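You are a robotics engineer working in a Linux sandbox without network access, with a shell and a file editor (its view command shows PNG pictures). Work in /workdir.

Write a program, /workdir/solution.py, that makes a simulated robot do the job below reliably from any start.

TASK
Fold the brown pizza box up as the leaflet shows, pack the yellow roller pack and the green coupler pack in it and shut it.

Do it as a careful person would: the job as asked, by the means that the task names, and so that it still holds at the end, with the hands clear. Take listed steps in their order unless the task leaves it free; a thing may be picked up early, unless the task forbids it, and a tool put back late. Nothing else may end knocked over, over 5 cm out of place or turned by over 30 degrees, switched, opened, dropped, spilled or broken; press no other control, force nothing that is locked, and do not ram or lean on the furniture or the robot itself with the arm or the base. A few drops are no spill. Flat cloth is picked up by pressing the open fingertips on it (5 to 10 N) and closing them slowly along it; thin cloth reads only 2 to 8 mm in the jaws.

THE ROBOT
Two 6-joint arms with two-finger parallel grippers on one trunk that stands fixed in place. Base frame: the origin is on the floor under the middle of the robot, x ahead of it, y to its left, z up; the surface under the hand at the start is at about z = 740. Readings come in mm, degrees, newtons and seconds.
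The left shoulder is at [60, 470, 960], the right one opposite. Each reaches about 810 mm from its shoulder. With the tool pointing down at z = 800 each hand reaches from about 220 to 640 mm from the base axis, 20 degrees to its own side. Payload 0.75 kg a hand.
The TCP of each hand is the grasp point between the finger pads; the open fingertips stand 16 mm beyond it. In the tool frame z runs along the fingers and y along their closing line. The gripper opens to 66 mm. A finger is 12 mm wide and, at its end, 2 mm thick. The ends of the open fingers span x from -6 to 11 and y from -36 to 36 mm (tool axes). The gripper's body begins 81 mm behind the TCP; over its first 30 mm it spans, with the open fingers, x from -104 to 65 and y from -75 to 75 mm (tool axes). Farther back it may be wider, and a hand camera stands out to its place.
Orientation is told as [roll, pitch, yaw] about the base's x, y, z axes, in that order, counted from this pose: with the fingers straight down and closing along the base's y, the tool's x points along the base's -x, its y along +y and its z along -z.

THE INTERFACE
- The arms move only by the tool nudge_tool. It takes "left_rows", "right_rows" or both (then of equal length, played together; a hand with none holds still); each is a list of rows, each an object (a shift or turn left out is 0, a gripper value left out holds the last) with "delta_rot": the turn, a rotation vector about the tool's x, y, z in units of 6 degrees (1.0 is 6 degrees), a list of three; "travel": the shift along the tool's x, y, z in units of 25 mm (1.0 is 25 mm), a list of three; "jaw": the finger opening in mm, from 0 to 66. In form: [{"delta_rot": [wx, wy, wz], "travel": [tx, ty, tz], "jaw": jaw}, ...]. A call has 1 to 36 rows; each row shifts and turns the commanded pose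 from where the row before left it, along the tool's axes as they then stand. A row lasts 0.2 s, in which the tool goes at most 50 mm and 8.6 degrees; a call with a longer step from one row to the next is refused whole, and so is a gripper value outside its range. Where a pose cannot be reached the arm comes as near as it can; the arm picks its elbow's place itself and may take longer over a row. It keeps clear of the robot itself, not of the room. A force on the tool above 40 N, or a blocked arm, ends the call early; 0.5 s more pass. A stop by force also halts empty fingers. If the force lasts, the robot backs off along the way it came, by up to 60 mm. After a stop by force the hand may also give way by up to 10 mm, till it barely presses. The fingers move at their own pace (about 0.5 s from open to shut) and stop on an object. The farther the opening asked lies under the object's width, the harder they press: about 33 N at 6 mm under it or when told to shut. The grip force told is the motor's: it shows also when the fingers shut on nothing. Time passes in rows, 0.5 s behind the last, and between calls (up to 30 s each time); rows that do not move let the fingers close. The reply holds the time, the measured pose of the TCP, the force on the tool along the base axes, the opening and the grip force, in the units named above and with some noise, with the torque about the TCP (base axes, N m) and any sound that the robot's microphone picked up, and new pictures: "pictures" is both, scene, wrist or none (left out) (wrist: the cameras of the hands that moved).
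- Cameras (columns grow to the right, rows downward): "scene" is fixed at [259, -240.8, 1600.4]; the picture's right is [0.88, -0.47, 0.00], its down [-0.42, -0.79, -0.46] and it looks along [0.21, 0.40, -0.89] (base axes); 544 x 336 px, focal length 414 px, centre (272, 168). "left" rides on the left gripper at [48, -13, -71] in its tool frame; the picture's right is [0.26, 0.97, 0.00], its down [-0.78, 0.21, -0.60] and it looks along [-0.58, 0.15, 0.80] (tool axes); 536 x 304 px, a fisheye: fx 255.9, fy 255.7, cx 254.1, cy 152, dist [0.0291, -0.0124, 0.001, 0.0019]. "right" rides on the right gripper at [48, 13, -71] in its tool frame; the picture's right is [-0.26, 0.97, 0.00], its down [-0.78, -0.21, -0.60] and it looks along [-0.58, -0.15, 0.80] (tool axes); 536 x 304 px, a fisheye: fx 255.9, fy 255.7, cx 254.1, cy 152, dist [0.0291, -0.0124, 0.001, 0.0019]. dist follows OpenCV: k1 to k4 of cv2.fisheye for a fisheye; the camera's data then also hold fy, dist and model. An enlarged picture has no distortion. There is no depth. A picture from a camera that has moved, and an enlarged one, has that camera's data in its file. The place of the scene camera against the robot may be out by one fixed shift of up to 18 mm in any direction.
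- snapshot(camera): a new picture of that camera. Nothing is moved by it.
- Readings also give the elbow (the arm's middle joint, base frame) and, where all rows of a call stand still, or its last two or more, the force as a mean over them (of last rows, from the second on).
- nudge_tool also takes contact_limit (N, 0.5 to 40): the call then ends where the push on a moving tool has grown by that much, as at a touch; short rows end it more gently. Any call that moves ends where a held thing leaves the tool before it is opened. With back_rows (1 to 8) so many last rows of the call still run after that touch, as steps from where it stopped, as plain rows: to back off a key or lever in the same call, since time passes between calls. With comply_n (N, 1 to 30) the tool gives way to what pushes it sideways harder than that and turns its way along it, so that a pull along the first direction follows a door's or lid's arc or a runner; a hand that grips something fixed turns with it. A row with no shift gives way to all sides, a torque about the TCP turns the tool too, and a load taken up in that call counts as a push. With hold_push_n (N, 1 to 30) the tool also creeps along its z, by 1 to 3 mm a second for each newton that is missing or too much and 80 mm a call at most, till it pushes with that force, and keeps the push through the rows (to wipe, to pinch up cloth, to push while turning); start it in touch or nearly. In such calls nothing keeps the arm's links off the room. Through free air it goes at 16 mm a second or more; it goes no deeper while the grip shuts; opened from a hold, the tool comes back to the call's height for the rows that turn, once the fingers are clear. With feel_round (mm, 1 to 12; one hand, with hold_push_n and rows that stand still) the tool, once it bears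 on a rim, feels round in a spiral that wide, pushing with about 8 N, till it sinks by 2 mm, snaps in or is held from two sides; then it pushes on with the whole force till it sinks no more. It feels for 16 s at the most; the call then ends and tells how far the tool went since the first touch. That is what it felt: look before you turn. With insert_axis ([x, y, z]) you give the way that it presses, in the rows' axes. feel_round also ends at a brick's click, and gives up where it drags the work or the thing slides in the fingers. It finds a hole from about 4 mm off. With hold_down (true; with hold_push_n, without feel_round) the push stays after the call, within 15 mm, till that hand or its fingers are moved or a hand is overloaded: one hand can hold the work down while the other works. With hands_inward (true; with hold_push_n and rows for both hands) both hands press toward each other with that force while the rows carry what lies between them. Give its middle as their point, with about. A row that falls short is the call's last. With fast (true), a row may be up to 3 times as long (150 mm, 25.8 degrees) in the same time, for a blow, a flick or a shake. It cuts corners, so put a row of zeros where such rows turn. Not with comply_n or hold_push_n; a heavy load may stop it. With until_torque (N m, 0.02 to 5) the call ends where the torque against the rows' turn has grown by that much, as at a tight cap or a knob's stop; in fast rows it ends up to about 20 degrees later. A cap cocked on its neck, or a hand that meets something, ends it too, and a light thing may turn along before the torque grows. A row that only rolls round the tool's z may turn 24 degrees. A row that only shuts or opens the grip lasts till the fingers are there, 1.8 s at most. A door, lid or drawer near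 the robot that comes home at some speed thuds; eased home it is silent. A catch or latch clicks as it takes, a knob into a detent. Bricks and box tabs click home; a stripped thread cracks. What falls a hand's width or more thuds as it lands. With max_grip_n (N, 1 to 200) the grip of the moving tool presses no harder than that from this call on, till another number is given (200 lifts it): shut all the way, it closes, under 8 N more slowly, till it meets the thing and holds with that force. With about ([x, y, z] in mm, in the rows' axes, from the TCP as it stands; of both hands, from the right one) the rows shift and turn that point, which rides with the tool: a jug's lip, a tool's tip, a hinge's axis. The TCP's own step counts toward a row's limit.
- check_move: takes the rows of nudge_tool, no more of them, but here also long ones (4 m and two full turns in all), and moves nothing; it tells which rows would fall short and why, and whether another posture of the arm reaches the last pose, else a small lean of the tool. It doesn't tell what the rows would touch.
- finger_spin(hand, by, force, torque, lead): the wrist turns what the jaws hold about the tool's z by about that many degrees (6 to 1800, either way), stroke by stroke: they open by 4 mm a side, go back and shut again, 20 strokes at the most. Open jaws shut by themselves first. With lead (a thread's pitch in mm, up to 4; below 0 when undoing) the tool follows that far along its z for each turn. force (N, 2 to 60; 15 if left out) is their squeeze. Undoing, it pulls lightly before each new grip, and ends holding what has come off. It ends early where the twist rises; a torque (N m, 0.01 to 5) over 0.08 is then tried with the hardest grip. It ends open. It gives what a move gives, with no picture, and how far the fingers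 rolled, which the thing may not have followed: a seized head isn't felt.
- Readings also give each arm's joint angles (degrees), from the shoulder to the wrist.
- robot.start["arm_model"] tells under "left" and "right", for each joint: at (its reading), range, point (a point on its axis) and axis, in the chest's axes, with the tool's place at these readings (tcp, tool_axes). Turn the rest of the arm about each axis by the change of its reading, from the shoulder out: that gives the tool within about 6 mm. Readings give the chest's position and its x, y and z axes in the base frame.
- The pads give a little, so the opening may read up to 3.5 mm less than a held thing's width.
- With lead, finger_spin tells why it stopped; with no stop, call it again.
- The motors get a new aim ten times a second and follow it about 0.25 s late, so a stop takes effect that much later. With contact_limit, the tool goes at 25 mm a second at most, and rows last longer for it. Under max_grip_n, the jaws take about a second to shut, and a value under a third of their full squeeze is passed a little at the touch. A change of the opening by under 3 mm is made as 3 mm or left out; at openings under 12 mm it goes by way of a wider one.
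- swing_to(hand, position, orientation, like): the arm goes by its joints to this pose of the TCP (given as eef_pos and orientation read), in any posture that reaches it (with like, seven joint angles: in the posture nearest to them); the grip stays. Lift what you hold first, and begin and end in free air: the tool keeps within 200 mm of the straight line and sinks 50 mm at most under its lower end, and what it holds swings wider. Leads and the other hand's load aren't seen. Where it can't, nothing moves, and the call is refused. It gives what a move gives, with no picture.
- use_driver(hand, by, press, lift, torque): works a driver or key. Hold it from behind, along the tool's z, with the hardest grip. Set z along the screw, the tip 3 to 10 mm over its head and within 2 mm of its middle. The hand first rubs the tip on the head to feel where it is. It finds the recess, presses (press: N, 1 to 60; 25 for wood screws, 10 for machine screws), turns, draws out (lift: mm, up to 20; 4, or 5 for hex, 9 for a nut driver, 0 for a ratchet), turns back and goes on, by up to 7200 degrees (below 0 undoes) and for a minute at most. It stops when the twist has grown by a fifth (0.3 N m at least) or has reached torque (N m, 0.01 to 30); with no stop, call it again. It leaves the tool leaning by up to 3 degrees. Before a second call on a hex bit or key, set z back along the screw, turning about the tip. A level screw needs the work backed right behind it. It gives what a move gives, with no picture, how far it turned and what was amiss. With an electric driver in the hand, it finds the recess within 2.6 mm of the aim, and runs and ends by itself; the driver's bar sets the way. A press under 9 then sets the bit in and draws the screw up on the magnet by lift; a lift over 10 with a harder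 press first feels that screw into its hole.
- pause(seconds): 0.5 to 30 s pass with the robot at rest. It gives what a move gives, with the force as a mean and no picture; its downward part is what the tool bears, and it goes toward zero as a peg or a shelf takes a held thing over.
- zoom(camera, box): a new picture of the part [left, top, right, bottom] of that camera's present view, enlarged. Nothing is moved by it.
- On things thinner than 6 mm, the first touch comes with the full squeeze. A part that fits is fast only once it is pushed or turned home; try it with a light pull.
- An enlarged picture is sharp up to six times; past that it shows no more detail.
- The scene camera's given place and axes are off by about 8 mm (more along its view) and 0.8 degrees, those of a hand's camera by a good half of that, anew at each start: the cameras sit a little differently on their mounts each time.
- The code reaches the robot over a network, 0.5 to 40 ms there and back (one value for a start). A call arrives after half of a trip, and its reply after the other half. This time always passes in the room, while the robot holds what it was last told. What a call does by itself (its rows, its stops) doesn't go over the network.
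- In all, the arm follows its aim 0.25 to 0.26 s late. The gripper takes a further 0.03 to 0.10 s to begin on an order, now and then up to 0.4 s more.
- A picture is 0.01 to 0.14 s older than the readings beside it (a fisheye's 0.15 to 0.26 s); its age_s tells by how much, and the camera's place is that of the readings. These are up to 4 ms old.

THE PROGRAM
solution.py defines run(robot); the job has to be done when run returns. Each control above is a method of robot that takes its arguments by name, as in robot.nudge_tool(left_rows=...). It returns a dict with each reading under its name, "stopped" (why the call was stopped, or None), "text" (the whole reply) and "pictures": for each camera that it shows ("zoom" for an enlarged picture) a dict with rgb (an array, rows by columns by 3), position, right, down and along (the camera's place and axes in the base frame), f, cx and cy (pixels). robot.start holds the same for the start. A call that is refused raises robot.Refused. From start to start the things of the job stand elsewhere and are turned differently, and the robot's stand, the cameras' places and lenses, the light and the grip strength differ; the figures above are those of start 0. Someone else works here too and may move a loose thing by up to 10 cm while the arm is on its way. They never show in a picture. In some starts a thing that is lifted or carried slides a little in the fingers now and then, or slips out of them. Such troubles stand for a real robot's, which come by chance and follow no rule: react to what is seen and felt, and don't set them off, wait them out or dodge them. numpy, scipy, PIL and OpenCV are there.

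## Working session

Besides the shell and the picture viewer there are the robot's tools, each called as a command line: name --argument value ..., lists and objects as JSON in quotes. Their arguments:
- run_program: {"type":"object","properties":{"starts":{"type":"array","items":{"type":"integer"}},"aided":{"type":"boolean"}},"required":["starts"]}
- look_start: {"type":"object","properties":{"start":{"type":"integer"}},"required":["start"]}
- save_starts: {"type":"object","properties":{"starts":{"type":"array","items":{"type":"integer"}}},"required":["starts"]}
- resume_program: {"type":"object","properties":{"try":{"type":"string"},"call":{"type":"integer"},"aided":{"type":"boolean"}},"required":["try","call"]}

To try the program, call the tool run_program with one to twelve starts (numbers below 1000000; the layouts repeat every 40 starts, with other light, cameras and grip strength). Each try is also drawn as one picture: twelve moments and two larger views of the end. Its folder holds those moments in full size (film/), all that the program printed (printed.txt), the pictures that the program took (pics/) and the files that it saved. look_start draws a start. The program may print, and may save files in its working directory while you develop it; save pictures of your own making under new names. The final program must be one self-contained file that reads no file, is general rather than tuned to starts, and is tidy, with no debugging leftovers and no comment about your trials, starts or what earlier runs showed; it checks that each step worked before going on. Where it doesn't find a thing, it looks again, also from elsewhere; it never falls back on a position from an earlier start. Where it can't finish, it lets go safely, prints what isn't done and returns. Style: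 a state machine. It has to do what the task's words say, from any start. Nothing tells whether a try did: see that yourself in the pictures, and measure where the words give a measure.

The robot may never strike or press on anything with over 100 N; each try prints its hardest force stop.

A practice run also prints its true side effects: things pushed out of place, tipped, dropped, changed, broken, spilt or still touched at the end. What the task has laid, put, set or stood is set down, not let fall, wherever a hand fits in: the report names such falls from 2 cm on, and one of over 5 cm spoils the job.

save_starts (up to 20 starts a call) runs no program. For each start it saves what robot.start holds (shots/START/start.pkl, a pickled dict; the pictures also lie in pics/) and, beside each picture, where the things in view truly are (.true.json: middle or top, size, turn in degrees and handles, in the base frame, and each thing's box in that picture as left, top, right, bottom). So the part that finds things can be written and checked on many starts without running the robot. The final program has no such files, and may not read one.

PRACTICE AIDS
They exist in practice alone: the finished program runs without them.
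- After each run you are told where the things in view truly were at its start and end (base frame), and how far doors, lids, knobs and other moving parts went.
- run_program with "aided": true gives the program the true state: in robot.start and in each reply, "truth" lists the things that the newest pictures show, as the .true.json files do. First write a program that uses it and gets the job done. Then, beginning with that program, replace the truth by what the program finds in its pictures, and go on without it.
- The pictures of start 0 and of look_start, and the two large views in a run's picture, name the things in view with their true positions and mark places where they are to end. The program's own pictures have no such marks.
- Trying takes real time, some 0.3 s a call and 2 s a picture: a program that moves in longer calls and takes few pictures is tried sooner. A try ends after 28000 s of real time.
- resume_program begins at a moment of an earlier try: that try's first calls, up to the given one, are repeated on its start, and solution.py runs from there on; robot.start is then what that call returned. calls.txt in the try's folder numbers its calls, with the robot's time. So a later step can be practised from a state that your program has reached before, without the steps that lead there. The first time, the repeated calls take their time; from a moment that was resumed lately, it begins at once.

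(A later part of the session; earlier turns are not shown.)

```bash
cd /workdir && ls && ls src && cat build.py && cat src/a_geom.py src/b_arm.py
```

```text
__pycache__
build.py
cal6.pkl
cal6b.pkl
dev.py
fitlib.py
kin.py
main.py
mont.py
pics
runs
shots
solution.py
src
start0
t1.py
t2.py
t3.py
t4.py
t5.py
t6.py
t7.py
t8.py
util.py
view
a_geom.py
b_arm.py
c_card.py
d_see.py
import glob
def source(skip=()):
    return ''.join(open(f).read() for f in sorted(glob.glob('/workdir/src/[a-y]_*.py')))
if __name__=='__main__':
    open('/workdir/main.py','w').write(source())
"""Fold a pizza box from its flat blank, pack two packs in it and shut the lid.

Units are mm, degrees and newtons; poses are 4 x 4 matrices. The box frame lies on the table under the
middle of the box's floor, with x toward the far side wall and y toward the lid.
"""
import cv2
import numpy as np
from scipy.optimize import least_squares
from scipy.spatial.transform import Rotation

RAD = np.pi / 180
TABLE = 740.0
X, Y, Z = np.eye(3)


class Failure(Exception):
    """A step that cannot be finished."""


# ---------------------------------------------------------------- geometry

def sin(angle):
    return np.sin(angle * RAD)


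def cos(angle):
    return np.cos(angle * RAD)


def unit(v):
    return v / (np.linalg.norm(v, axis=-1, keepdims=True) + 1e-12)


def shift(x=0.0, y=0.0, z=0.0):
    pose = np.eye(4)
    pose[:3, 3] = x, y, z
    return pose


def turn(axis, angle):
    """Rotation about a unit axis through the origin."""
    x, y, z = axis
    cross = np.array([[0, -z, y], [z, 0, -x], [-y, x, 0]])
    pose = np.eye(4)
    pose[:3, :3] += sin(angle) * cross + (1 - cos(angle)) * cross @ cross
    return pose


def twist(v):
    """Pose from a shift and a rotation vector."""
    return shift(*v[:3]) @ turn(unit(v[3:]), np.linalg.norm(v[3:]))


def untwist(pose):
    return np.r_[pose[:3, 3], Rotation.from_matrix(pose[:3, :3]).as_rotvec() / RAD]


def invert(pose):
    return np.linalg.inv(pose)


def apply(pose, points):
    return np.asarray(points, float) @ pose[:3, :3].T + pose[:3, 3]


def blend(a, b, share):
    return a @ twist(share * untwist(invert(a) @ b))


def steps(a, b, size):
    """Values from a to b, both included, at most size apart."""
    return np.linspace(a, b, 1 + max(1, int(np.ceil(abs(b - a) / size))))


DOWN = np.diag([-1.0, 1.0, -1.0, 1.0])


def leaning(toward, lean, yaw):
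    """A tool that points down, yawed, with its top leant toward a compass direction."""
    return turn((-sin(toward), cos(toward), 0), lean) @ turn(Z, yaw) @ DOWN


# ---------------------------------------------------------------- arms

UPPER_ARM = np.array([59.55, 0.0, 300.0])
FOREARM, HAND = 300.0, 199.7
FLANGE = turn(Y, 90)
LOWEST = np.array([-170, -100, 6, -170, 10, -170])
HIGHEST = np.array([170, 68, 175, 170, 122, 170])
STIFFNESS = np.array([130, 265, 227, 30, 37, 10]) * RAD * 1000    # N mm for a degree
FRICTION = np.array([0.15, 0.66, 0.37, 0.2, 0.19, 0.12])          # how far a moving joint trails its command
PLAY = 0.28 * FRICTION                                            # how far a link trails its motor
SAG = np.array([0, -0.9, -0.37, 0, 0, 0])
OPEN = 66.0
TIP_X, TIP_Z, TIP_HALF = 4.2, 16.0, 5.8                           # the fingers' ends in the tool frame


def tip(y=0.0):
    """The middle of a finger's end, y from the tool's axis."""
    return np.array([TIP_X, y, TIP_Z])


def tool_at(point, attitude, y=0.0):
    """The tool pose with this attitude that puts tip(y) at a point."""
    return shift(*point) @ attitude @ shift(*-tip(y))


class Arm:
    """One arm, moved in true joint angles: its calibration, sag, friction and load are fed forward."""

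    def __init__(self, link, name):
        self.link, self.name = link, name
        self.side = 1 if name == "right" else -1
        self.shoulder = np.array([60.0, -470.0 * self.side, 960.0])
        self.offset = np.zeros(6)       # true joint angles less the readings
        self.mount = np.zeros(6)        # twist of the camera from its told place
        self.blind = None               # pixels of the camera that the open fingers hide
        self.trim = SAG.copy()
        self.drag = np.zeros(6)         # sense of each joint's last motion
        self.load = np.zeros(6)
        self.jaw = OPEN
        self.command = self.reading()
        self.aim = self.inverse(self.command)

    def chain(self, q):
        """The frames of the six joints and of the tool."""
        s = self.side
        frames = [shift(*self.shoulder) @ turn(Z, s * q[0])]
        for step in (turn(Y, q[1]), shift(*UPPER_ARM) @ turn(Y, q[2] - 90), shift(FOREARM) @ turn(X, s * q[3]),
                     turn(Y, q[4]), turn(X, s * q[5]), shift(HAND) @ FLANGE):
            frames.append(frames[-1] @ step)
        return frames

    def forward(self, q):
        return self.chain(q)[-1]

    def inverse(self, pose):
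        """Joint angles for a tool pose, or None beyond the arm's length."""
        wrist = apply(pose, -HAND * Z) - self.shoulder
        upper, span = np.linalg.norm(UPPER_ARM), np.linalg.norm(wrist)
        if span >= upper + FOREARM:
            return None
        crook = np.arctan2(UPPER_ARM[0], UPPER_ARM[2]) / RAD
        rise = np.arccos((upper ** 2 + span ** 2 - FOREARM ** 2) / (2 * upper * span)) / RAD
        bend = np.arccos((upper ** 2 + FOREARM ** 2 - span ** 2) / (2 * upper * FOREARM)) / RAD
        waist = np.arctan2(wrist[1], wrist[0]) / RAD
        lift = np.arccos(wrist[2] / span) / RAD - rise - crook
        elbow = 180 - bend + crook
        m = (turn(Z, waist) @ turn(Y, lift + elbow - 90)).T @ pose @ FLANGE.T
        return np.array([self.side * waist, lift, elbow, self.side * np.arctan2(m[1, 0], -m[2, 0]) / RAD,
                         np.arccos(np.clip(m[0, 0], -1, 1)) / RAD, self.side * np.arctan2(m[0, 1], m[0, 2]) / RAD])

    def solve(self, pose):
        """Like inverse, but None also where a joint would be near its end or the arm nearly straight."""
        q = self.inverse(pose)
        if q is None:
            return None
        read = q - self.offset
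        return q if (read > LOWEST).all() and (read < HIGHEST).all() and q[2] > 24 else None

    def torques(self, q, wrench):
        """Joint torques for a force and a moment about the TCP."""
        frames = self.chain(q)
        axes = np.array([f[:3, k] for f, k in zip(frames, (2, 1, 1, 0, 1, 0))])
        axes[[0, 3, 5]] *= self.side
        levers = frames[-1][:3, 3] - np.array([f[:3, 3] for f in frames[:6]])
        return np.cross(axes, levers) @ wrench[:3] + axes @ wrench[3:]

    def reading(self):
        roll, pitch, yaw = self.link.state[self.name + "_orientation"]
        return shift(*self.link.state[self.name + "_eef_pos"]) @ turn(Z, yaw) @ turn(Y, pitch) @ turn(X, roll) @ DOWN

    def joints(self):
        """The true joint angles, from the readings."""
        read = self.inverse(self.reading())
        effort = (self.inverse(self.command) - read - SAG) / FRICTION
        return read + self.offset - PLAY * np.clip(effort, -1, 1)

    def pose(self):
        return self.forward(self.joints())

    def goal(self):
        return self.forward(self.aim)

    def gap(self):
        return self.link.state[self.name + "_finger_gap"]

    def force(self):
        return np.array(self.link.state[self.name + "_contact_force"])

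    def anchor(self, pose):
        """Swing to a pose as it is read, which makes the commanded pose known."""
        angles = Rotation.from_matrix((pose @ DOWN)[:3, :3]).as_euler("xyz", degrees=True)
        self.link.call("swing_to", hand=self.name, position=pose[:3, 3].tolist(), orientation=angles.tolist())
        self.command, self.trim, self.drag, self.load = pose, SAG.copy(), np.zeros(6), np.zeros(6)
        self.aim = self.joints()

    def send(self, targets, **options):
        """Command a list of (joint readings, opening), a row each; steps too long for a row are split."""
        rows, poses, pose = [], [], self.command
        for q, jaw in targets:
            start, end = pose, self.forward(q)
            step = untwist(invert(start) @ end)
            count = int(max(np.linalg.norm(step[:3]) / 48, np.linalg.norm(step[3:]) / 8.4)) + 1
            for k in range(1, count + 1):
                before, pose = pose, blend(start, end, k / count)
                step = untwist(invert(before) @ pose)
                rows.append({"travel": (step[:3] / 25).tolist(), "delta_rot": (step[3:] / 6).tolist(),
                             "jaw": float(np.clip(jaw, 0, OPEN))})
                poses.append(pose)
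        for first in range(0, len(rows), 36):
            reply = self.link.call("nudge_tool", **{self.name + "_rows": rows[first:first + 36]}, **options)
            self.command, self.jaw = poses[first:first + 36][-1], rows[first:first + 36][-1]["jaw"]
            if reply["stopped"]:
                self.command = self.reading()
                self.aim, self.load = self.joints(), np.zeros(6)
                return False
        return True

    def feed(self, q):
        return q - self.offset + self.trim + (FRICTION + PLAY) * self.drag + self.torques(q, self.load) / STIFFNESS

    def follow(self, path, push=0.0, at=0.0, rest=0, **options):
        """Play a list of (true joint angles, opening), pressing down with tip(at) all the while."""
        targets, start = [], self.load
        for k, (q, jaw) in enumerate(path):
            motion = q - self.aim
            if abs(motion).max() > 1e-3:
                self.drag = np.tanh(motion / max(0.02, 0.06 * abs(motion).max()))
            wrench = np.r_[-push * Z, np.cross(self.forward(q)[:3, :3] @ tip(at), -push * Z)]
            self.load = start + (wrench - start) * min(1.0, (k + 1) / min(2, len(path)))
            self.aim = q
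            targets.append((self.feed(q), jaw))
        return self.send(targets + targets[-1:] * rest, **options)

    def move(self, way, mm=10.0, degrees=4.0, **options):
        """Go along straight lines through poses, or (pose, opening) pairs, so far in a row."""
        path, pose, jaw = [], self.goal(), self.jaw
        for item in way if isinstance(way, list) else [way]:
            end, end_jaw = item if isinstance(item, tuple) else (item, jaw)
            step = untwist(invert(pose) @ end)
            count = int(max(np.linalg.norm(step[:3]) / mm, np.linalg.norm(step[3:]) / degrees) - 1e-3) + 1
            for share in np.arange(1, count + 1) / count:
                q = self.inverse(blend(pose, end, share))
                if q is None:
                    raise Failure(f"the {self.name} hand cannot reach far enough")
                path.append((q, jaw + share * (end_jaw - jaw)))
            pose, jaw = end, end_jaw
        return self.follow(path, **options)

    def grip(self, jaw, rows=3, **options):
        return self.send([(self.inverse(self.command), jaw)] * rows, **options)

    def settle(self, tolerance=1.0, tries=2):
        """Trim away what is left between the aim and the measured pose, in free air."""
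        for _ in range(tries):
            error = self.aim - self.joints()
            miss = untwist(invert(self.pose()) @ self.goal())
            if np.linalg.norm(miss[:3]) < tolerance and np.linalg.norm(miss[3:]) < 0.4 * tolerance:
                return
            sense = np.where(abs(error) > 0.06, np.sign(error), self.drag)
            onward = sense * self.drag > 0.5
            self.trim += np.where(onward | (abs(self.drag) < 0.5), 0.8, 0.5) * error
            self.drag = np.where(onward, sense, 0.8 * sense)
            self.send([(self.feed(self.aim), self.jaw)])

    def raised(self, q, height):
        """The joints with the tool lifted to a height over the table, drawn in where the arm is too short."""
        pose = self.forward(q)
        if pose[2, 3] >= TABLE + height:
            return q
        pose[2, 3] = TABLE + height
        while self.inverse(pose) is None or self.inverse(pose)[2] < 24:
            pose[:2, 3] += 3 * unit(self.shoulder[:2] - pose[:2, 3])
        return self.inverse(pose)

    def travel(self, pose, jaw=OPEN, height=110.0):
        """Go up, across by the joints and down to a pose."""
        end = self.inverse(pose)
        if end is None:
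            raise Failure(f"the {self.name} hand cannot reach far enough")
        up, over = self.raised(self.aim, height), self.raised(end, height)
        path = []
        for a, b, opening, floor in ((self.aim, up, self.jaw, 0), (up, over, jaw, height), (over, end, jaw, 0)):
            first, last = self.forward(a), self.forward(b)
            count = int(np.ceil(max(abs(b - a).max() / 7.5, np.linalg.norm((last - first)[:3, 3]) / 30) - 1e-3))
            for share in np.arange(1, count + 1) / max(count, 1):
                q = self.raised(a + share * (b - a), floor) if floor else self.inverse(blend(first, last, share))
                path.append((q, opening))
        if not self.follow(path or [(end, jaw)], rest=1):
            raise Failure(f"the {self.name} arm was stopped on its way")


class Link:
    """The robot's controls and its latest readings."""

    def __init__(self, robot):
        self.robot, self.state = robot, robot.start

    def call(self, control, **arguments):
        reply = getattr(self.robot, control)(**arguments)
        if "left_eef_pos" in reply:
            self.state = reply
        return reply
```

```bash
cd /workdir && cat src/c_card.py src/d_see.py
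```

```text
# ---------------------------------------------------------------- the blank

CARD = 3.0
SIDE, FRONT, EAR, WING, LID, FLAP = 91.5, 81.6, 78.15, 86.9, 134.7, 288.0     # creases, from the floor's middle
TOP, INNER, INNER_EDGE = 134.6, 141.3, 193.0
WALL, EAR_LENGTH, WING_WIDTH, FLAP_LENGTH = 53.4, 60.3, 45.4, 45.6
SIDES = (("far", 1), ("near", -1))


def mirrored(half):
    return half + [(-x, y) for x, y in reversed(half)]


def blank():
    """name: (parent, the crease's outward direction, its distance, the outline as it lies flat)."""
    panels = {
        "floor": (None, None, 0, mirrored([(SIDE, -FRONT), (SIDE, FRONT)])),
        "front": ("floor", -Y, FRONT, mirrored([(92.7, -FRONT), (92.7, -TOP)])),
        "top": ("front", -Y, TOP, mirrored([(89.2, -TOP), (88.9, -INNER)])),
        "inner": ("top", -Y, INNER, mirrored([(88.9, -INNER), (86.1, -193), (68, -193), (66, -195.9),
                                              (34.5, -195.9), (32.5, -193)])),
        "back": ("floor", Y, FRONT, mirrored([(92.7, FRONT), (92.7, LID)])),
        "lid": ("back", Y, LID, mirrored([(87.4, LID), (87.4, FLAP)])),
        "flap": ("lid", Y, FLAP, mirrored([(82.7, FLAP), (70.7, 333.6)])),
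    }
    wall = [(SIDE, -EAR), (144.9, -EAR), (144.9, EAR), (SIDE, EAR)]
    ear = [(94.7, EAR), (142.9, EAR), (143, 118.3), (132.9, 138.5), (94.7, 138.5)]
    wing = [(WING, 141.1), (96.3, 143.3), (105.7, 149.6), (114.9, 159.8), (123.7, 173.7), (132.4, 191),
            (132.3, 264.4), (WING, 282.2)]
    for side, s in SIDES:
        panels[side + " wall"] = ("floor", s * X, SIDE, [(s * x, y) for x, y in wall])
        panels[side + " wing"] = ("lid", s * X, WING, [(s * x, y) for x, y in wing])
        for end, e in (("front", -1), ("back", 1)):
            panels[f"{side} {end} ear"] = (side + " wall", e * Y, EAR, [(s * x, e * y) for x, y in ear])
    return panels


PANELS = blank()
CREASES = list(PANELS)[1:]
OUTLINES = [np.array(panel[3], np.float32) for panel in PANELS.values()]


def rim_samples():
    """Points along the panels' outlines: the panel's number, the point and the outward direction."""
    owners, points, outward = [], [], []
    for number, outline in enumerate(OUTLINES):
        sense = np.sign(cv2.contourArea(outline, oriented=True))
        for a, b in zip(outline, np.roll(outline, -1, axis=0)):
            length = np.linalg.norm(b - a)
            count = int((length - 2) / 6)
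            for k in range(count):
                owners.append(number)
                points.append([*(a + unit(b - a) * (2 + (k + 0.5) / count * (length - 4))), 0])
                outward.append(sense * np.cross([*unit(b - a), 0], Z))
    return np.array(owners), np.array(points), np.array(outward)


def fine_outline(outline):
    """An outline with corners every 20 mm, so that it stays true in a fisheye."""
    pairs = zip(outline, np.roll(outline, -1, axis=0))
    points = np.vstack([np.linspace(a, b, int(np.linalg.norm(b - a) / 20) + 1, endpoint=False) for a, b in pairs])
    return np.c_[points, np.zeros(len(points))]


def panel_mask(outline):
    """A panel drawn at two pixels a millimetre, with the origin at pixel (400, 400)."""
    return cv2.fillPoly(np.zeros((1100, 800), np.uint8), [np.round(outline * 2 + 400).astype(np.int32)], 1) > 0


RIM_OWNER, RIM_POINT, RIM_OUTWARD = rim_samples()
FINE_OUTLINES = [fine_outline(outline) for outline in OUTLINES]
PANEL_MASKS = [panel_mask(outline) for outline in OUTLINES]


class Box:
    """Where the blank lies and how far each crease is folded."""

    NAMES = ["x", "y", "yaw"] + CREASES

    def __init__(self, values=None):
        self.values = np.zeros(len(self.NAMES)) if values is None else np.array(values, float)

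    def __getitem__(self, name):
        return self.values[self.NAMES.index(name)]

    def __setitem__(self, name, value):
        self.values[self.NAMES.index(name)] = value

    def placed(self, x, y, yaw):
        return Box([x, y, yaw, *self.values[3:]])

    def frame(self):
        return shift(self["x"], self["y"], TABLE) @ turn(Z, self["yaw"])

    def panels(self):
        """For each panel, the pose that takes its flat outline to the middle of its thickness."""
        poses = {"floor": self.frame() @ shift(z=CARD / 2)}
        for name, angle in zip(CREASES, self.values[3:]):
            parent, outward, distance, _ = PANELS[name]
            fold = turn((outward[1], -outward[0], 0), angle)
            fold[:3, 3] = distance * (outward - fold[:3, :3] @ outward)
            poses[name] = poses[parent] @ fold
        return np.array(list(poses.values()))

    def outlines(self):
        return [apply(pose, outline) for pose, outline in zip(self.panels(), FINE_OUTLINES)]

    def rim(self, eye):
        """The rim samples on the faces that are turned toward an eye, and their outward directions."""
        poses = self.panels()
        facing = np.sign(np.einsum("ij,ij->i", eye - poses[:, :3, 3], poses[:, :3, 2]))
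        local = RIM_POINT + np.outer(facing[RIM_OWNER], Z * CARD / 2)
        turns = poses[RIM_OWNER, :3, :3]
        return (np.einsum("nij,nj->ni", turns, local) + poses[RIM_OWNER, :3, 3],
                np.einsum("nij,nj->ni", turns, RIM_OUTWARD))

    def first_hit(self, eye, points):
        """How far behind each point the ray from an eye first meets another panel than the point's own."""
        length = np.linalg.norm(points - eye, axis=1)
        nearest = np.full(len(points), np.inf)
        for number, (pose, mask) in enumerate(zip(self.panels(), PANEL_MASKS)):
            start = apply(invert(pose), eye)
            rays = (points - eye) @ pose[:3, :3]
            share = (np.sign(start[2]) * CARD / 2 - start[2]) / (rays[:, 2] + 1e-9)
            cell = np.clip((start[:2] + share[:, None] * rays[:, :2]) * 2 + 400.5, 0, [799, 1099]).astype(int)
            hit = mask[cell[:, 1], cell[:, 0]] & (share > 0) & (RIM_OWNER != number)
            nearest[hit] = np.minimum(nearest[hit], (share[hit] - 1) * length[hit])
        return nearest


# ---------------------------------------------------------------- pictures

def sample(image, pixels):
    """Bilinear samples of an image; zero outside it."""
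    grid = (pixels.reshape(-1, pixels.shape[-2], 2) - 0.5).astype(np.float32)
    return cv2.remap(image, grid, None, cv2.INTER_LINEAR).reshape(pixels.shape[:-1] + image.shape[2:])


def steepest_fall(image, pixels, normals, reach, usable=None):
    """For each pixel, where along its normal the image falls most steeply, and by how much."""
    offsets = np.arange(-reach - 1, reach + 1.01, 0.5)
    line = pixels[:, None] + offsets[None, :, None] * normals[:, None]
    along = normals[:, None, ::-1] * [1, -1]
    profile = sum(sample(image, line + k * along) for k in (-1, 0, 1)) / 3
    fall = profile[:, :-2] - profile[:, 2:]
    if usable is not None:
        good = sample(usable, line) > 0.99
        fall = fall * (good[:, :-2] & good[:, 2:] & good[:, [len(offsets) // 2]])
    best = np.clip(fall.argmax(axis=1), 1, fall.shape[1] - 2)
    a, b, c = (fall[np.arange(len(best)), best + k] for k in (-1, 0, 1))
    peak = offsets[best + 1] + 0.5 * np.clip(0.5 * (a - c) / np.minimum(a - 2 * b + c, -1e-6), -1, 1)
    return pixels + peak[:, None] * normals, np.where((a > 0) & (c > 0), b, 0)


class View:
    """A picture, the pose of its camera (right, down, along) and how far that pose is trusted."""

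    def __init__(self, picture, correction=np.eye(4), blind=None, doubt=(1.0, 0.2)):
        self.rgb = picture["rgb"].astype(np.float32)
        self.lens = {key: picture[key] for key in ("f", "fy", "cx", "cy", "dist") if key in picture}
        self.told = shift(*picture["position"])
        self.told[:3, :3] = Rotation.from_matrix(np.c_[picture["right"], picture["down"], picture["along"]]).as_matrix()
        self.pose = correction @ self.told
        self.doubt = np.repeat(doubt, 3)
        self.brightness = cv2.GaussianBlur(self.rgb.max(axis=2), (0, 0), 0.7)
        self.warmth = cv2.GaussianBlur(self.rgb[..., 0] - self.rgb[..., 2], (0, 0), 0.7)
        self.usable = np.ones_like(self.warmth) if blind is None else 1 - blind.astype(np.float32)
        self.evidence = self.rim_usable = self.contrast = None

    def project(self, points, pose=None):
        x, y, z = np.moveaxis(apply(invert(self.pose if pose is None else pose), points), -1, 0)
        lens = self.lens
        if "dist" in lens:
            radius = np.hypot(x, y) + 1e-9
            angle = np.minimum(np.arctan2(radius, z), 1.5)
            scale = angle * (1 + sum(k * angle ** (2 * n + 2) for n, k in enumerate(lens["dist"]))) / radius
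        else:
            scale = 1 / np.maximum(z, 1.0)
        return np.stack([lens["cx"] + lens["f"] * scale * x, lens["cy"] + lens.get("fy", lens["f"]) * scale * y], -1)

    def normals(self, points, along, outward, pose=None):
        """The pixels of points on an edge, and the edge's outward normals there."""
        pixels = self.project(points, pose)
        normals = unit(self.project(points + 0.1 * along, pose) - pixels)[:, ::-1] * [1, -1]
        sense = np.sum(normals * (self.project(points + 0.1 * outward, pose) - pixels), axis=1, keepdims=True)
        return pixels, normals * np.sign(sense)

    def draw(self, outlines, pose=None):
        mask = np.zeros(self.warmth.shape, np.uint8)
        corners = np.round(np.clip(self.project(np.vstack(outlines), pose) - 0.5, -2000, 2000) * 16).astype(np.int32)
        for polygon in np.split(corners, np.cumsum([len(outline) for outline in outlines])[:-1]):
            cv2.fillPoly(mask, [polygon], 1, shift=4)
        return mask

    def classify(self, card=None):
        """Rate each pixel from 1 (brown card) to -1 (table); dark grey things, as the arms, rate 0."""
        colour = self.warmth / (self.brightness + 8)
        lit = (self.usable > 0) & (self.brightness > 0.35 * np.percentile(self.brightness, 90))
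        near = np.ones_like(lit) if card is None else cv2.dilate(card, np.ones((61, 61), np.uint8)) > 0
        if (lit & near).sum() < 2000:
            near = np.ones_like(lit)
        values = colour[lit & near]
        low, high = np.percentile(values, [8, 92])
        for _ in range(4):
            split = (low + high) / 2
            low, high = np.median(values[values <= split]), np.median(values[values >= split])
        high = max(high, low + 0.2)
        rating = np.clip((colour - (low + high) / 2) / (0.3 * (high - low)), -1, 1)
        table = np.percentile(self.brightness[lit & near & (rating < 0)], 70)
        trust = np.clip((self.brightness / table - np.where(rating > 0, 0.12, 0.55)) / 0.15, 0, 1)
        coloured = self.rgb[..., 1] > 1.15 * self.rgb[..., 0] + 25
        self.evidence = (rating * trust * self.usable * ~coloured).astype(np.float32)
        dark = ((rating < 0) & (self.brightness < 0.4 * table)).astype(np.uint8)
        robot = cv2.dilate(cv2.morphologyEx(dark, cv2.MORPH_OPEN, np.ones((5, 5), np.uint8)), np.ones((7, 7), np.uint8))
        self.rim_usable = self.usable * (1 - robot)
        self.contrast = (high - low) * table

    def overlap(self, outlines, pose=None):
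        return float(self.evidence.ravel() @ self.draw(outlines, pose).ravel())

    def find_rim(self, box, pose, reach):
        """Match the box's visible rim samples with edges: their numbers, the edge pixels, normals and weights."""
        eye = pose[:3, 3]
        points, outward = box.rim(eye)
        along = np.cross(outward, box.panels()[RIM_OWNER, :3, 2])
        away = unit(np.cross(along, points - eye))
        steep = np.sum(away * outward, axis=1)
        behind = box.first_hit(eye, points + 3.5 * away * np.sign(steep)[:, None])
        clear = (box.first_hit(eye, points) > -2) & (behind > 12) & (abs(steep) > 0.15)
        numbers = np.flatnonzero(clear)
        if not len(numbers):
            return numbers, np.zeros((0, 2)), np.zeros((0, 2)), np.zeros(0)
        pixels, normals = self.normals(points[numbers], along[numbers], outward[numbers], pose)
        edges, fall = steepest_fall(self.warmth, pixels, normals, reach, self.rim_usable)
        found = fall > 0.08 * self.contrast
        weights = np.where(np.isinf(behind[numbers]), 1.0, 0.5)
        return numbers[found], edges[found], normals[found], weights[found]


def descend(score, spreads, rounds=3):
    """Maximise a score from zero by searching each value in turn, over ever finer grids."""
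    values, active = np.zeros(len(spreads)), np.flatnonzero(spreads)
    for fineness in 0.5 ** np.arange(rounds):
        for k in active:
            trials = [values + np.eye(len(values))[k] * step * spreads[k] * fineness
                      for step in (0, -0.4, 0.4, -0.8, 0.8, -1.2, 1.2, -1.8, 1.8, -2.4, 2.4)]
            values = max(trials, key=score)
    return values


def refine(box, spreads, views, start, reaches):
    """Fit the box and small twists of the cameras to the edges in the views.

    The unknowns are the box's values and six for each view; spreads and the views' doubts are their priors.
    Returns the unknowns, their information matrix and the share of the rim samples that fit.
    """
    prior = np.concatenate([spreads] + [view.doubt for view in views])
    active, count = np.flatnonzero(prior), len(spreads)

    def state(x):
        poses = [view.pose @ twist(x[count + 6 * k:count + 6 * k + 6]) for k, view in enumerate(views)]
        return Box(box.values + x[:count]), poses

    def misses(x, matches):
        moved, poses = state(x)
        return np.concatenate([np.sum((view.project(moved.rim(pose[:3, 3])[0][numbers], pose) - edges) * normals, 1)
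                               for view, pose, (numbers, edges, normals, _) in zip(views, poses, matches)])

    x = start.copy()
    for reach in reaches:
        moved, poses = state(x)
        matches = [view.find_rim(moved, pose, reach) for view, pose in zip(views, poses)]
        weights = np.concatenate([match[3] for match in matches])
        miss = misses(x, matches)
        slopes = np.array([(misses(x + np.eye(len(x))[k] * 0.01, matches) - miss) / 0.01 for k in active]).T
        step = np.zeros(len(active))
        for _ in range(4):
            trust = weights / (1 + ((miss + slopes @ step) / (reach / 4)) ** 2) / 0.7 ** 2
            information = (slopes.T * trust) @ slopes + np.diag(prior[active] ** -2.0)
            step = -np.linalg.solve(information, (slopes.T * trust) @ miss + x[active] / prior[active] ** 2)
        x[active] += step
    return x, information, int(np.sum(abs(miss + slopes @ step) < 0.8))


def locate_camera(view, box, search):
    """The pose of a view's camera against the flat blank, its information matrix and the edges that fit."""
    outlines = box.outlines()
    view.classify(view.draw(outlines))
    turns = np.zeros(3)
    if search:
        grid = [np.array([a, b, 0.0]) for a in np.arange(-8, 8.1, 2) for b in np.arange(-8, 8.1, 2)]
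        score = lambda v: view.overlap(outlines, view.pose @ twist(np.r_[0, 0, 0, v]))
        turns = max(grid, key=score)
        turns = turns + descend(lambda v: score(turns + v), np.array([1.0, 1.0, 3.0]))
    fixed = np.zeros(len(box.values))
    x, information, fitting = refine(box, fixed, [view], np.r_[fixed, 0, 0, 0, turns],
                                     (12, 9, 6, 4, 2.5, 2) if search else (5, 3, 2, 2))
    return view.pose @ twist(x[-6:]), information, fitting


def finger_edges(gap):
    """The outlines of the fingers' ends as a hand camera sees them: points, directions along and outward."""
    rows = []
    for s in (-1, 1):
        y = s * (gap / 2 + 0.6)
        far, near = np.array([-0.333, s * 0.086, -1]), np.array([0.22, s * 0.377, -1])
        rows += [([TIP_X - TIP_HALF, y, TIP_Z] + d * far, far, (-1, -s, 0)) for d in np.arange(2, 40, 3)]
        rows += [([TIP_X + TIP_HALF, y, TIP_Z] + d * near, near, (1, 0.2 * s, 0.3)) for d in np.arange(2, 26, 2)]
        rows += [((TIP_X + x, y, TIP_Z), X, (0, -s, 0.3)) for x in np.linspace(-4, 4, 6)]
    return [np.array(column, float) for column in zip(*rows)]


def match_fingers(view, brightness, told, gap):
    """Find the open fingers in a hand camera that is told to sit at a pose in the tool frame.

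    Returns the camera's twist from there, and a function that gives the misses in pixels for any twist.
    """
    points, along, outward = finger_edges(gap)
    dark = -cv2.GaussianBlur(np.minimum(brightness, 110), (0, 0), 1.5)
    _, normals = view.normals(points, along, outward, told)
    shifts = np.mgrid[-16:16.1:1.5, -16:16.1:1.5, -20:20.1:2.5].reshape(3, -1).T
    pixels = view.project(points - shifts[:, None], told)
    score = (sample(dark, pixels - 3 * normals) - sample(dark, pixels + 3 * normals)).sum(axis=1)
    mount = np.r_[shifts[score.argmax()] @ told[:3, :3], 0, 0, 0]
    for reach in (5, 3, 2):
        pixels, normals = view.normals(points, along, outward, told @ twist(mount))
        edges, fall = steepest_fall(-brightness, pixels, normals, reach)

        def misses(v):
            return np.sum((view.project(points, told @ twist(v)) - edges) * normals, axis=1)[fall > 6]

        mount = least_squares(lambda v: np.r_[misses(v) / 0.3, v[:3] / 8, v[3:] / 0.4], mount, loss="cauchy").x
    return mount, misses


def hidden_by_fingers(brightness):
    """The pixels of a hand camera that are dark in every picture: the fingers and the lens's rim."""
    dark = (brightness < 0.5 * np.median(brightness[:80])).astype(np.uint8)
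    dark = cv2.morphologyEx(dark, cv2.MORPH_CLOSE, np.ones((25, 25), np.uint8))
    return cv2.dilate(dark, np.ones((7, 7), np.uint8)) > 0


def find_blank(view):
    """The place of the flat blank in a view of the whole table, by trying its shape everywhere."""
    cell, size = 5.0, 150
    view.classify()
    xs, ys = np.arange(-150, 1000, cell), np.arange(-600, 850, cell)
    plane = np.stack([*np.meshgrid(xs, ys), np.full((len(ys), len(xs)), TABLE + CARD)], axis=-1)
    seen = sample(view.evidence, view.project(plane))
    best = (-np.inf,)
    for yaw in np.arange(-60, 60.1, 2):
        shape = np.zeros((size, size), np.uint8)
        for outline in Box().placed(0, 0, yaw).outlines():
            cv2.fillPoly(shape, [np.round(outline[:, :2] / cell + size / 2).astype(np.int32)], 1)
        template = 3.0 * shape - 2.0 * cv2.dilate(shape, np.ones((9, 9), np.uint8))
        scores = cv2.matchTemplate(seen, template.astype(np.float32), cv2.TM_CCORR)
        _, score, _, (column, row) = cv2.minMaxLoc(scores)
        best = max(best, (score / abs(template).sum(), xs[column + size // 2], ys[row + size // 2], yaw))
    return Box().placed(*best[1:]), best[0]
```

```bash
cd /workdir && cat dev.py && cat solution.py && cat util.py && cat t8.py
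```

```text
import numpy as np, pickle, os
from kin import *
np.set_printoptions(precision=1,suppress=True,linewidth=200)
def unit(v): v=np.asarray(v,float); return v/np.linalg.norm(v)
def frame(z,y):
    z=unit(z); y=np.asarray(y,float); y=unit(y-z*(y@z)); return np.array([np.cross(y,z),y,z]).T
LOGF=None
def log(*a):
    global LOGF
    if LOGF is None: LOGF=open('log.txt','w')
    print(*a,file=LOGF,flush=True)
class Rig:
    def __init__(s,robot):
        s.robot=robot; s.r=robot.start; s.n=0; s.rec=[]; s.T={}
        s.cmd={h:s.pose(h) for h in SIDE}; s.jaw={h:66 for h in SIDE}; s.note(robot.start,'start')
    def note(s,r,what):
        for t in r.get('truth',[]): s.T[t['name'].replace('brown pizza box ','')]=t
        s.rec.append(dict(n=s.n,what=what,cmd=dict(s.cmd),r={k:v for k,v in r.items() if k!='pictures'}))
    def save(s): pickle.dump(s.rec,open('rec.pkl','wb'))
    def call(s,name,**k):
        r=getattr(s.robot,name)(**k); s.n+=1
        if 'left_eef_pos' in r: s.r=r
        s.note(r,name); return r
    def pose(s,h): return np.array(s.r[h+'_eef_pos']),rpy(s.r[h+'_orientation'])
    def q(s,h): return np.array(s.r[h+'_joint angles'])[[0,1,3,4,5,6]]
    def force(s,h): return np.array(s.r[h+'_contact_force'])
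    def angles(s): return {n:t['now'] for n,t in s.T.items() if 'now' in t and abs(t['now'])>0.5}
    def box(s): t=s.T['brown pizza box']; return t['centre'],t['yaw'],t['tilt']
    def go(s,left=None,right=None,mm=25,deg=6,**opt):
        P={h:(w if isinstance(w,list) else [w]) for h,w in (('left',left),('right',right)) if w is not None}
        n=max(len(w) for w in P.values()); cur={h:s.cmd[h] for h in P}; seq={h:[] for h in P}
        for i in range(n):
            tg={h:P[h][min(i,len(P[h])-1)] for h in P}
            k=max(max(np.linalg.norm(tg[h][0]-cur[h][0])/mm,np.linalg.norm(logm(cur[h][1].T@tg[h][1]))/deg) for h in P); k=max(1,int(np.ceil(k-1e-6)))
            for h in P:
                w=logm(cur[h][1].T@tg[h][1]); j0=s.jaw[h]
                if len(tg[h])>2: s.jaw[h]=tg[h][2]
                for j in range(1,k+1): seq[h].append((cur[h][0]+(tg[h][0]-cur[h][0])*j/k,cur[h][1]@expv(w*j/k),j0+(s.jaw[h]-j0)*j/k))
                cur[h]=tg[h][:2]
        N=len(next(iter(seq.values())))
        for a in range(0,N,36):
            k={}
            for h in P:
                rows=[]; p,R=s.cmd[h]
                for p2,R2,j in seq[h][a:a+36]:
                    rows.append(dict(travel=list(map(float,R.T@(p2-p)/25)),delta_rot=list(map(float,logm(R.T@R2)/6)),jaw=float(np.clip(j,0,66)))); p,R=p2,R2
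                k[h+'_rows']=rows; s.cmd[h]=(p,R)
            r=s.call('nudge_tool',**k,**opt)
            extra=[l for l in r['text'].split('\n') if not l.startswith(('left_','right_','chest','time','left joints','right joints'))]
            if extra: log('  !',s.n,extra)
            if r['stopped']:
                for h in P: s.cmd[h]=s.pose(h)
                break
        return r
    def err(s,h,p,R):
        pm,Rm=s.pose(h); return p-pm,logm(R@Rm.T)
    def settle(s,h,p,R,n=3,tol=1.0,gain=1.0):
        for i in range(n):
            e,w=s.err(h,p,R)
            if np.linalg.norm(e)<tol and np.linalg.norm(w)<0.7: break
            s.go(**{h:(s.cmd[h][0]+gain*e,expv(gain*w)@s.cmd[h][1])})
        return s.err(h,p,R)
    def grip(s,h,jaw,**k): return s.go(**{h:[(*s.cmd[h],jaw)]*3},**k)
    def snap(s,c): return s.call('snapshot',camera=c)['pictures'][c]
    def zoom(s,c,box): return s.call('zoom',camera=c,box=[float(b) for b in box])['pictures']['zoom']
    def look(s,P,half=150):
        from util import project
        pic=s.scene; u,v=project(pic,P); d=np.linalg.norm(np.asarray(P)-pic['position']); r=half*pic['f']/d
        return s.zoom('scene',[max(0,u-r*1.6),max(0,v-r),min(544,u+r*1.6),min(336,v+r)])
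    def mark(s,name):
        pickle.dump(dict(cmd=s.cmd,jaw=s.jaw,scene=s.scene,T=s.T,n=s.n,x=getattr(s,'x',None)),open(f'mark_{name}.pkl','wb')); log('MARK',name,s.n)
    def restore(s,path):
        d=pickle.load(open(path,'rb')); s.cmd=d['cmd']; s.jaw=d['jaw']; s.scene=d['scene']; s.T=d['T']; s.x=d['x']
OFF={'left':np.array([0,-0.31,0.66,0.63,-1.54,-0.48]),'right':np.array([-1.6,0.02,-0.44,3.11,2.69,-1.94])}
def to_read(h,p,R):
    q=ik(h,p,R); assert q is not None,('reach',h,p)
    return fk(h,q-OFF[h])
def to_true(h,p,R): return fk(h,ik(h,p,R)+OFF[h])
class Ex(Rig):
    BO=np.array([380.7,125.8,740.]); BR=rz(-5.64)
    def w(s,h,pt,R,tip=(2.5,0,16),jaw=None):
        "box-frame point for the tool point tip -> read pose"
        Rw=s.BR@R; p=s.BO+s.BR@np.array(pt,float)-Rw@np.array(tip,float); o=to_read(h,p,Rw)
        return o if jaw is None else (*o,jaw)
    def at(s,h,tip=(2.5,0,16)):
        p,R=to_true(h,*s.pose(h)); return s.BR.T@(p+R@np.array(tip,float)-s.BO)
    def fb(s,h): return s.BR.T@s.force(h)
    def joint(s,h,tg,**k):
        q=ik(h,*tg[:2]); q0=ik(h,*s.cmd[h]); n=max(2,int(abs(q-q0).max()/10)+1)
        return s.go(**{h:[(*fk(h,q0+(q-q0)*t),*tg[2:]) for t in np.linspace(0,1,n)[1:]]},mm=40,deg=8,**k)
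    def rel(s,h,d,**k): return s.go(**{h:(s.cmd[h][0]+s.BR@np.array(d,float),s.cmd[h][1])},**k)
    def see(s,P=(0,0,20),half=130): return s.look(s.BO+s.BR@np.array(P,float),half)
    def st(s,tag,h='left',tip=(2.5,0,16)): log(s.n,tag,s.at(h,tip),'F',s.fb(h),'gap',s.r[h+'_finger_gap'],s.box(),s.angles())
def lean(az,t,yaw):
    "tool whose top leans by t toward azimuth az, yawed by yaw"
    return rz(az)@ry(t)@rz(-az)@rz(yaw)@DOWN
KP=np.array([130,265,227,30,37,10.])
def loaded(h,pose,F,tip=(2.5,0,16)):
    "commanded pose that makes the tip at this pose push with F (base frame)"
    q=ik(h,*pose[:2]); J=jac(h,q); F=np.asarray(F,float); M=np.cross(pose[1]@np.array(tip),F)
    return (*fk(h,q+(J.T@np.r_[F,M])/1000/KP/D),*pose[2:])
def touch(g,h,tip=(2.5,0,16),n=14):
    z=g.at(h,tip)[2]; g.rel(h,(0,0,-4),mm=2); still=0
    for i in range(n):
        z=g.at(h,tip)[2]; g.rel(h,(0,0,-2),mm=2)
        if g.fb(h)[2]>5.5 and z-g.at(h,tip)[2]<0.6: break
    g.st('touch',h,tip)
def rebase(g):
    T=g.T; b=T['brown pizza box']; nom={'left side':(-91.5,0),'right side':(91.5,0),'back wall':(0,81.6),'front wall':(0,-81.6)}
    nm=[t for t in g.rec[-1]['r']['truth'] if t['name'][16:] in nom]
    A=np.array([(0,0)]+[nom[t['name'][16:]] for t in nm],float); B=np.array([b['centre'][:2]]+[t['pivot'][:2] for t in nm])
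    yaw=np.angle(np.sum(((B-B.mean(0))@[1,1j])*((A-A.mean(0))@[1,1j]).conj()))/D if len(nm)>1 else b['yaw']
    o=B.mean(0)-rz(yaw)[:2,:2]@A.mean(0)
    c=np.array([380.3,126.3,0]); g.BO=c+rz(-0.72)@(np.r_[o,740]-c)+[0.4,-0.5,0]; g.BR=rz(yaw-0.72); log('box',o,yaw)
FRIC=np.array([.15,.66,.37,.2,.19,.12]); SAG=np.array([0,-.9,-.37,0,0,0])
class Fl(Ex):
    "joint level following with friction and sag fed forward; des holds read-space joints"
    def anchor(s):
        s.des={}; s.c={h:SAG.copy() for h in SIDE}; s.s={h:np.zeros(6) for h in SIDE}; s.F={h:np.zeros(6) for h in SIDE}
        for h in SIDE:
            p=np.array([300,-250*SIDE[h],1000.]); s.call('swing_to',hand=h,position=list(p),orientation=[0,0,0]); s.cmd[h]=(p,DOWN); s.des[h]=s.qm(h)
    def qm(s,h): return ik(h,*s.pose(h))
    def mark(s,name): s.x=(s.des,s.c,s.s,s.F,s.BO,s.BR); Rig.mark(s,name)
    def restore(s,path): Rig.restore(s,path); s.des,s.c,s.s,s.F,s.BO,s.BR=s.x
    def flow(s,h,way,mm=10,deg=4,F=(0,0,0),tip=(2.5,0,16),joint=False,ff=1.0,**opt):
        way=way if isinstance(way,list) else [way]
        q=s.des[h]; Q=[q]; Jw=[s.jaw[h]]
        for w in way:
            p,R=fk(h,Q[-1]); v=logm(R.T@w[1]); q0=Q[-1]; q1=ik(h,*w[:2]); j0=Jw[-1]; j1=w[2] if len(w)>2 else j0
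            n=max(1,int(np.ceil(max(np.linalg.norm(w[0]-p)/mm,np.linalg.norm(v)/deg,abs(q1-q0).max()/deg if joint else 0)-1e-3)))
            for t in np.arange(1,n+1)/n:
                Q.append(q0+(q1-q0)*t if joint else ik(h,p+(w[0]-p)*t,R@expv(v*t))); Jw.append(j0+(j1-j0)*t)
        rows=[]; F=s.BR@np.array(F,float); F0=s.F[h]
        for k in range(1,len(Q)):
            d=Q[k]-Q[k-1]; s.s[h]=np.tanh(d/max(0.02,0.06*abs(d).max()))*ff
            W=np.r_[F,np.cross(fk(h,Q[k])[1]@np.array(tip),F)]; t=min(1,k/2) if len(Q)>2 else 1; s.F[h]=F0+(W-F0)*t
            rows.append((*fk(h,Q[k]+s.c[h]+FRIC*s.s[h]+jac(h,Q[k]).T@s.F[h]/1000/KP/D),Jw[k]))
        s.des[h]=Q[-1]
        return s.go(**{h:rows},mm=48,deg=8.4,**opt)
    def fix(s,h,n=1,tol=0.8):
        for i in range(n):
            e=s.des[h]-s.qm(h); pe=fk(h,s.des[h])[0]-s.pose(h)[0]
            if np.linalg.norm(pe)<tol: break
            sg=np.where(abs(e)>0.06,np.sign(e),s.s[h])
            same=(sg*s.s[h]>0.5); s.c[h]=s.c[h]+np.where(same|(abs(s.s[h])<0.5),0.8*e,0.5*e); s.s[h]=np.where(same,sg,0.8*sg)
            s.go(**{h:fk(h,s.des[h]+s.c[h]+FRIC*s.s[h])})
        return fk(h,s.des[h])[0]-s.pose(h)[0]
    def here(s,h): s.des[h]=s.qm(h)
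    def eye(s,c='left'): s.snap(c)
import sys,re; sys.path.insert(0,'/workdir')
from dev import *
def run(robot):
    g=Fl(robot); g.scene=robot.start['pictures']['scene']; g.anchor()
    def rows(p,R,way):
        out=[]
        for p2,R2 in way:
            out.append(dict(travel=list(map(float,R.T@(p2-p)/25)),delta_rot=list(map(float,logm(R.T@R2)/6)))); p,R=p2,R2
        return out
    def probe(h,R,P0,d,n=30,tag=''):
        p0,R0=g.cmd[h]; way=[(P0+[0,0,120]-R[:,2]*16,R)]+[(P0+np.array(d)*k-R[:,2]*16,R) for k in range(n)]
        try: t=robot.check_move(**{h+'_rows':rows(p0,R0,way)})['text']
        except Exception as e: t=str(e)
        m=re.search(r'rows? (\d+)',t)
        log(tag,(P0+np.array(d)*(int(m.group(1))-2)) if m else None,t[:170].replace('\n',' '))
    g.flow('right',(np.array([300,-430,950.]),DOWN),mm=40,joint=True)
    for y in (100,330):
        for yaw in (-90,90):
            for tilt in (0,10):
                probe('left',ry(tilt)@rz(yaw)@DOWN,np.array([340,y,740.]),(-5,0,0),tag=f'y{y} yaw{yaw} t{tilt}')
    for yaw in (0,):
        for z in (740,775): probe('left',rz(yaw)@DOWN,np.array([340,100,z+0.]),(-5,0,0),tag=f'yaw{yaw} z{z}')
    probe('left',rx(-20)@rz(-90)@DOWN,np.array([340,100,740.]),(-5,0,0),tag='lean20')
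    g.flow('right',(np.array([380,-20,830.]),lean(-110,30,70)),mm=40,joint=True)
    for yaw in (-90,90,0):
        probe('left',rz(yaw)@DOWN,np.array([380,200,815.]),(0,-6,0),n=34,tag=f'hands yaw{yaw}')
    g.flow('left',(np.array([380,150,830.]),rz(-90)@DOWN),mm=40,joint=True)
    g.look([380,50,900],200)
import json, pickle, numpy as np, cv2
from mont import mont
def project(pic,P):
    P=np.asarray(P,float); d=P-np.asarray(pic['position'])
    x=d@np.asarray(pic['right']); y=d@np.asarray(pic['down']); z=d@np.asarray(pic['along'])
    if pic.get('model')=='fisheye':
        r=np.hypot(x,y)+1e-9; th=np.arctan2(r,z); k=pic['dist']
        td=th*(1+k[0]*th**2+k[1]*th**4+k[2]*th**6+k[3]*th**8)
        return np.stack([pic['cx']+pic['f']*td*x/r,pic['cy']+pic['fy']*td*y/r],-1)
    z=np.maximum(z,1e-3)
    return np.stack([pic['cx']+pic['f']*x/z,pic['cy']+pic['f']*y/z],-1)
def ortho(pic,z,x0=0,x1=800,y0=-500,y1=650,s=2.0):
    xs=np.arange(x1,x0,-s); ys=np.arange(y1,y0,-s)
    X,Y=np.meshgrid(xs,ys,indexing='ij')
    uv=project(pic,np.stack([X,Y,np.full_like(X,z)],-1)).astype(np.float32)-0.5
    return cv2.remap(np.ascontiguousarray(pic['rgb'][...,::-1]),uv[...,0],uv[...,1],cv2.INTER_LINEAR)
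def start(i): return pickle.load(open(f'/workdir/shots/{i}/start.pkl','rb'))
def truth(i):
    T={}
    for c in ['scene','left','right']:
        for t in json.load(open(f'/workdir/shots/{i}/pics/000_{c}.true.json'))['things']: T[t['name']]=t
    return T
def loadpic(path):
    p=json.load(open(path[:-4]+'.json')); p={k:(np.array(v) if isinstance(v,list) else v) for k,v in p.items()}
    p['rgb']=cv2.imread(path)[...,::-1].copy(); return p
import main as M, numpy as np, time, util
np.set_printoptions(precision=1,suppress=True,linewidth=200)
for i in range(40):
    s=util.start(i); v=M.View(s['pictures']['scene']); t=time.time(); b,sc=M.find_blank(v); T=util.truth(i)['brown pizza box']
    v.doubt=np.repeat([20,2.],3); p,I,n=M.locate_camera(v,b,True)
    print(i,b.values[:3]-np.r_[T['centre'][:2],T['yaw']],round(sc,2),n,round(time.time()-t,1),end=' | ' if i%2==0 else '\n')
```

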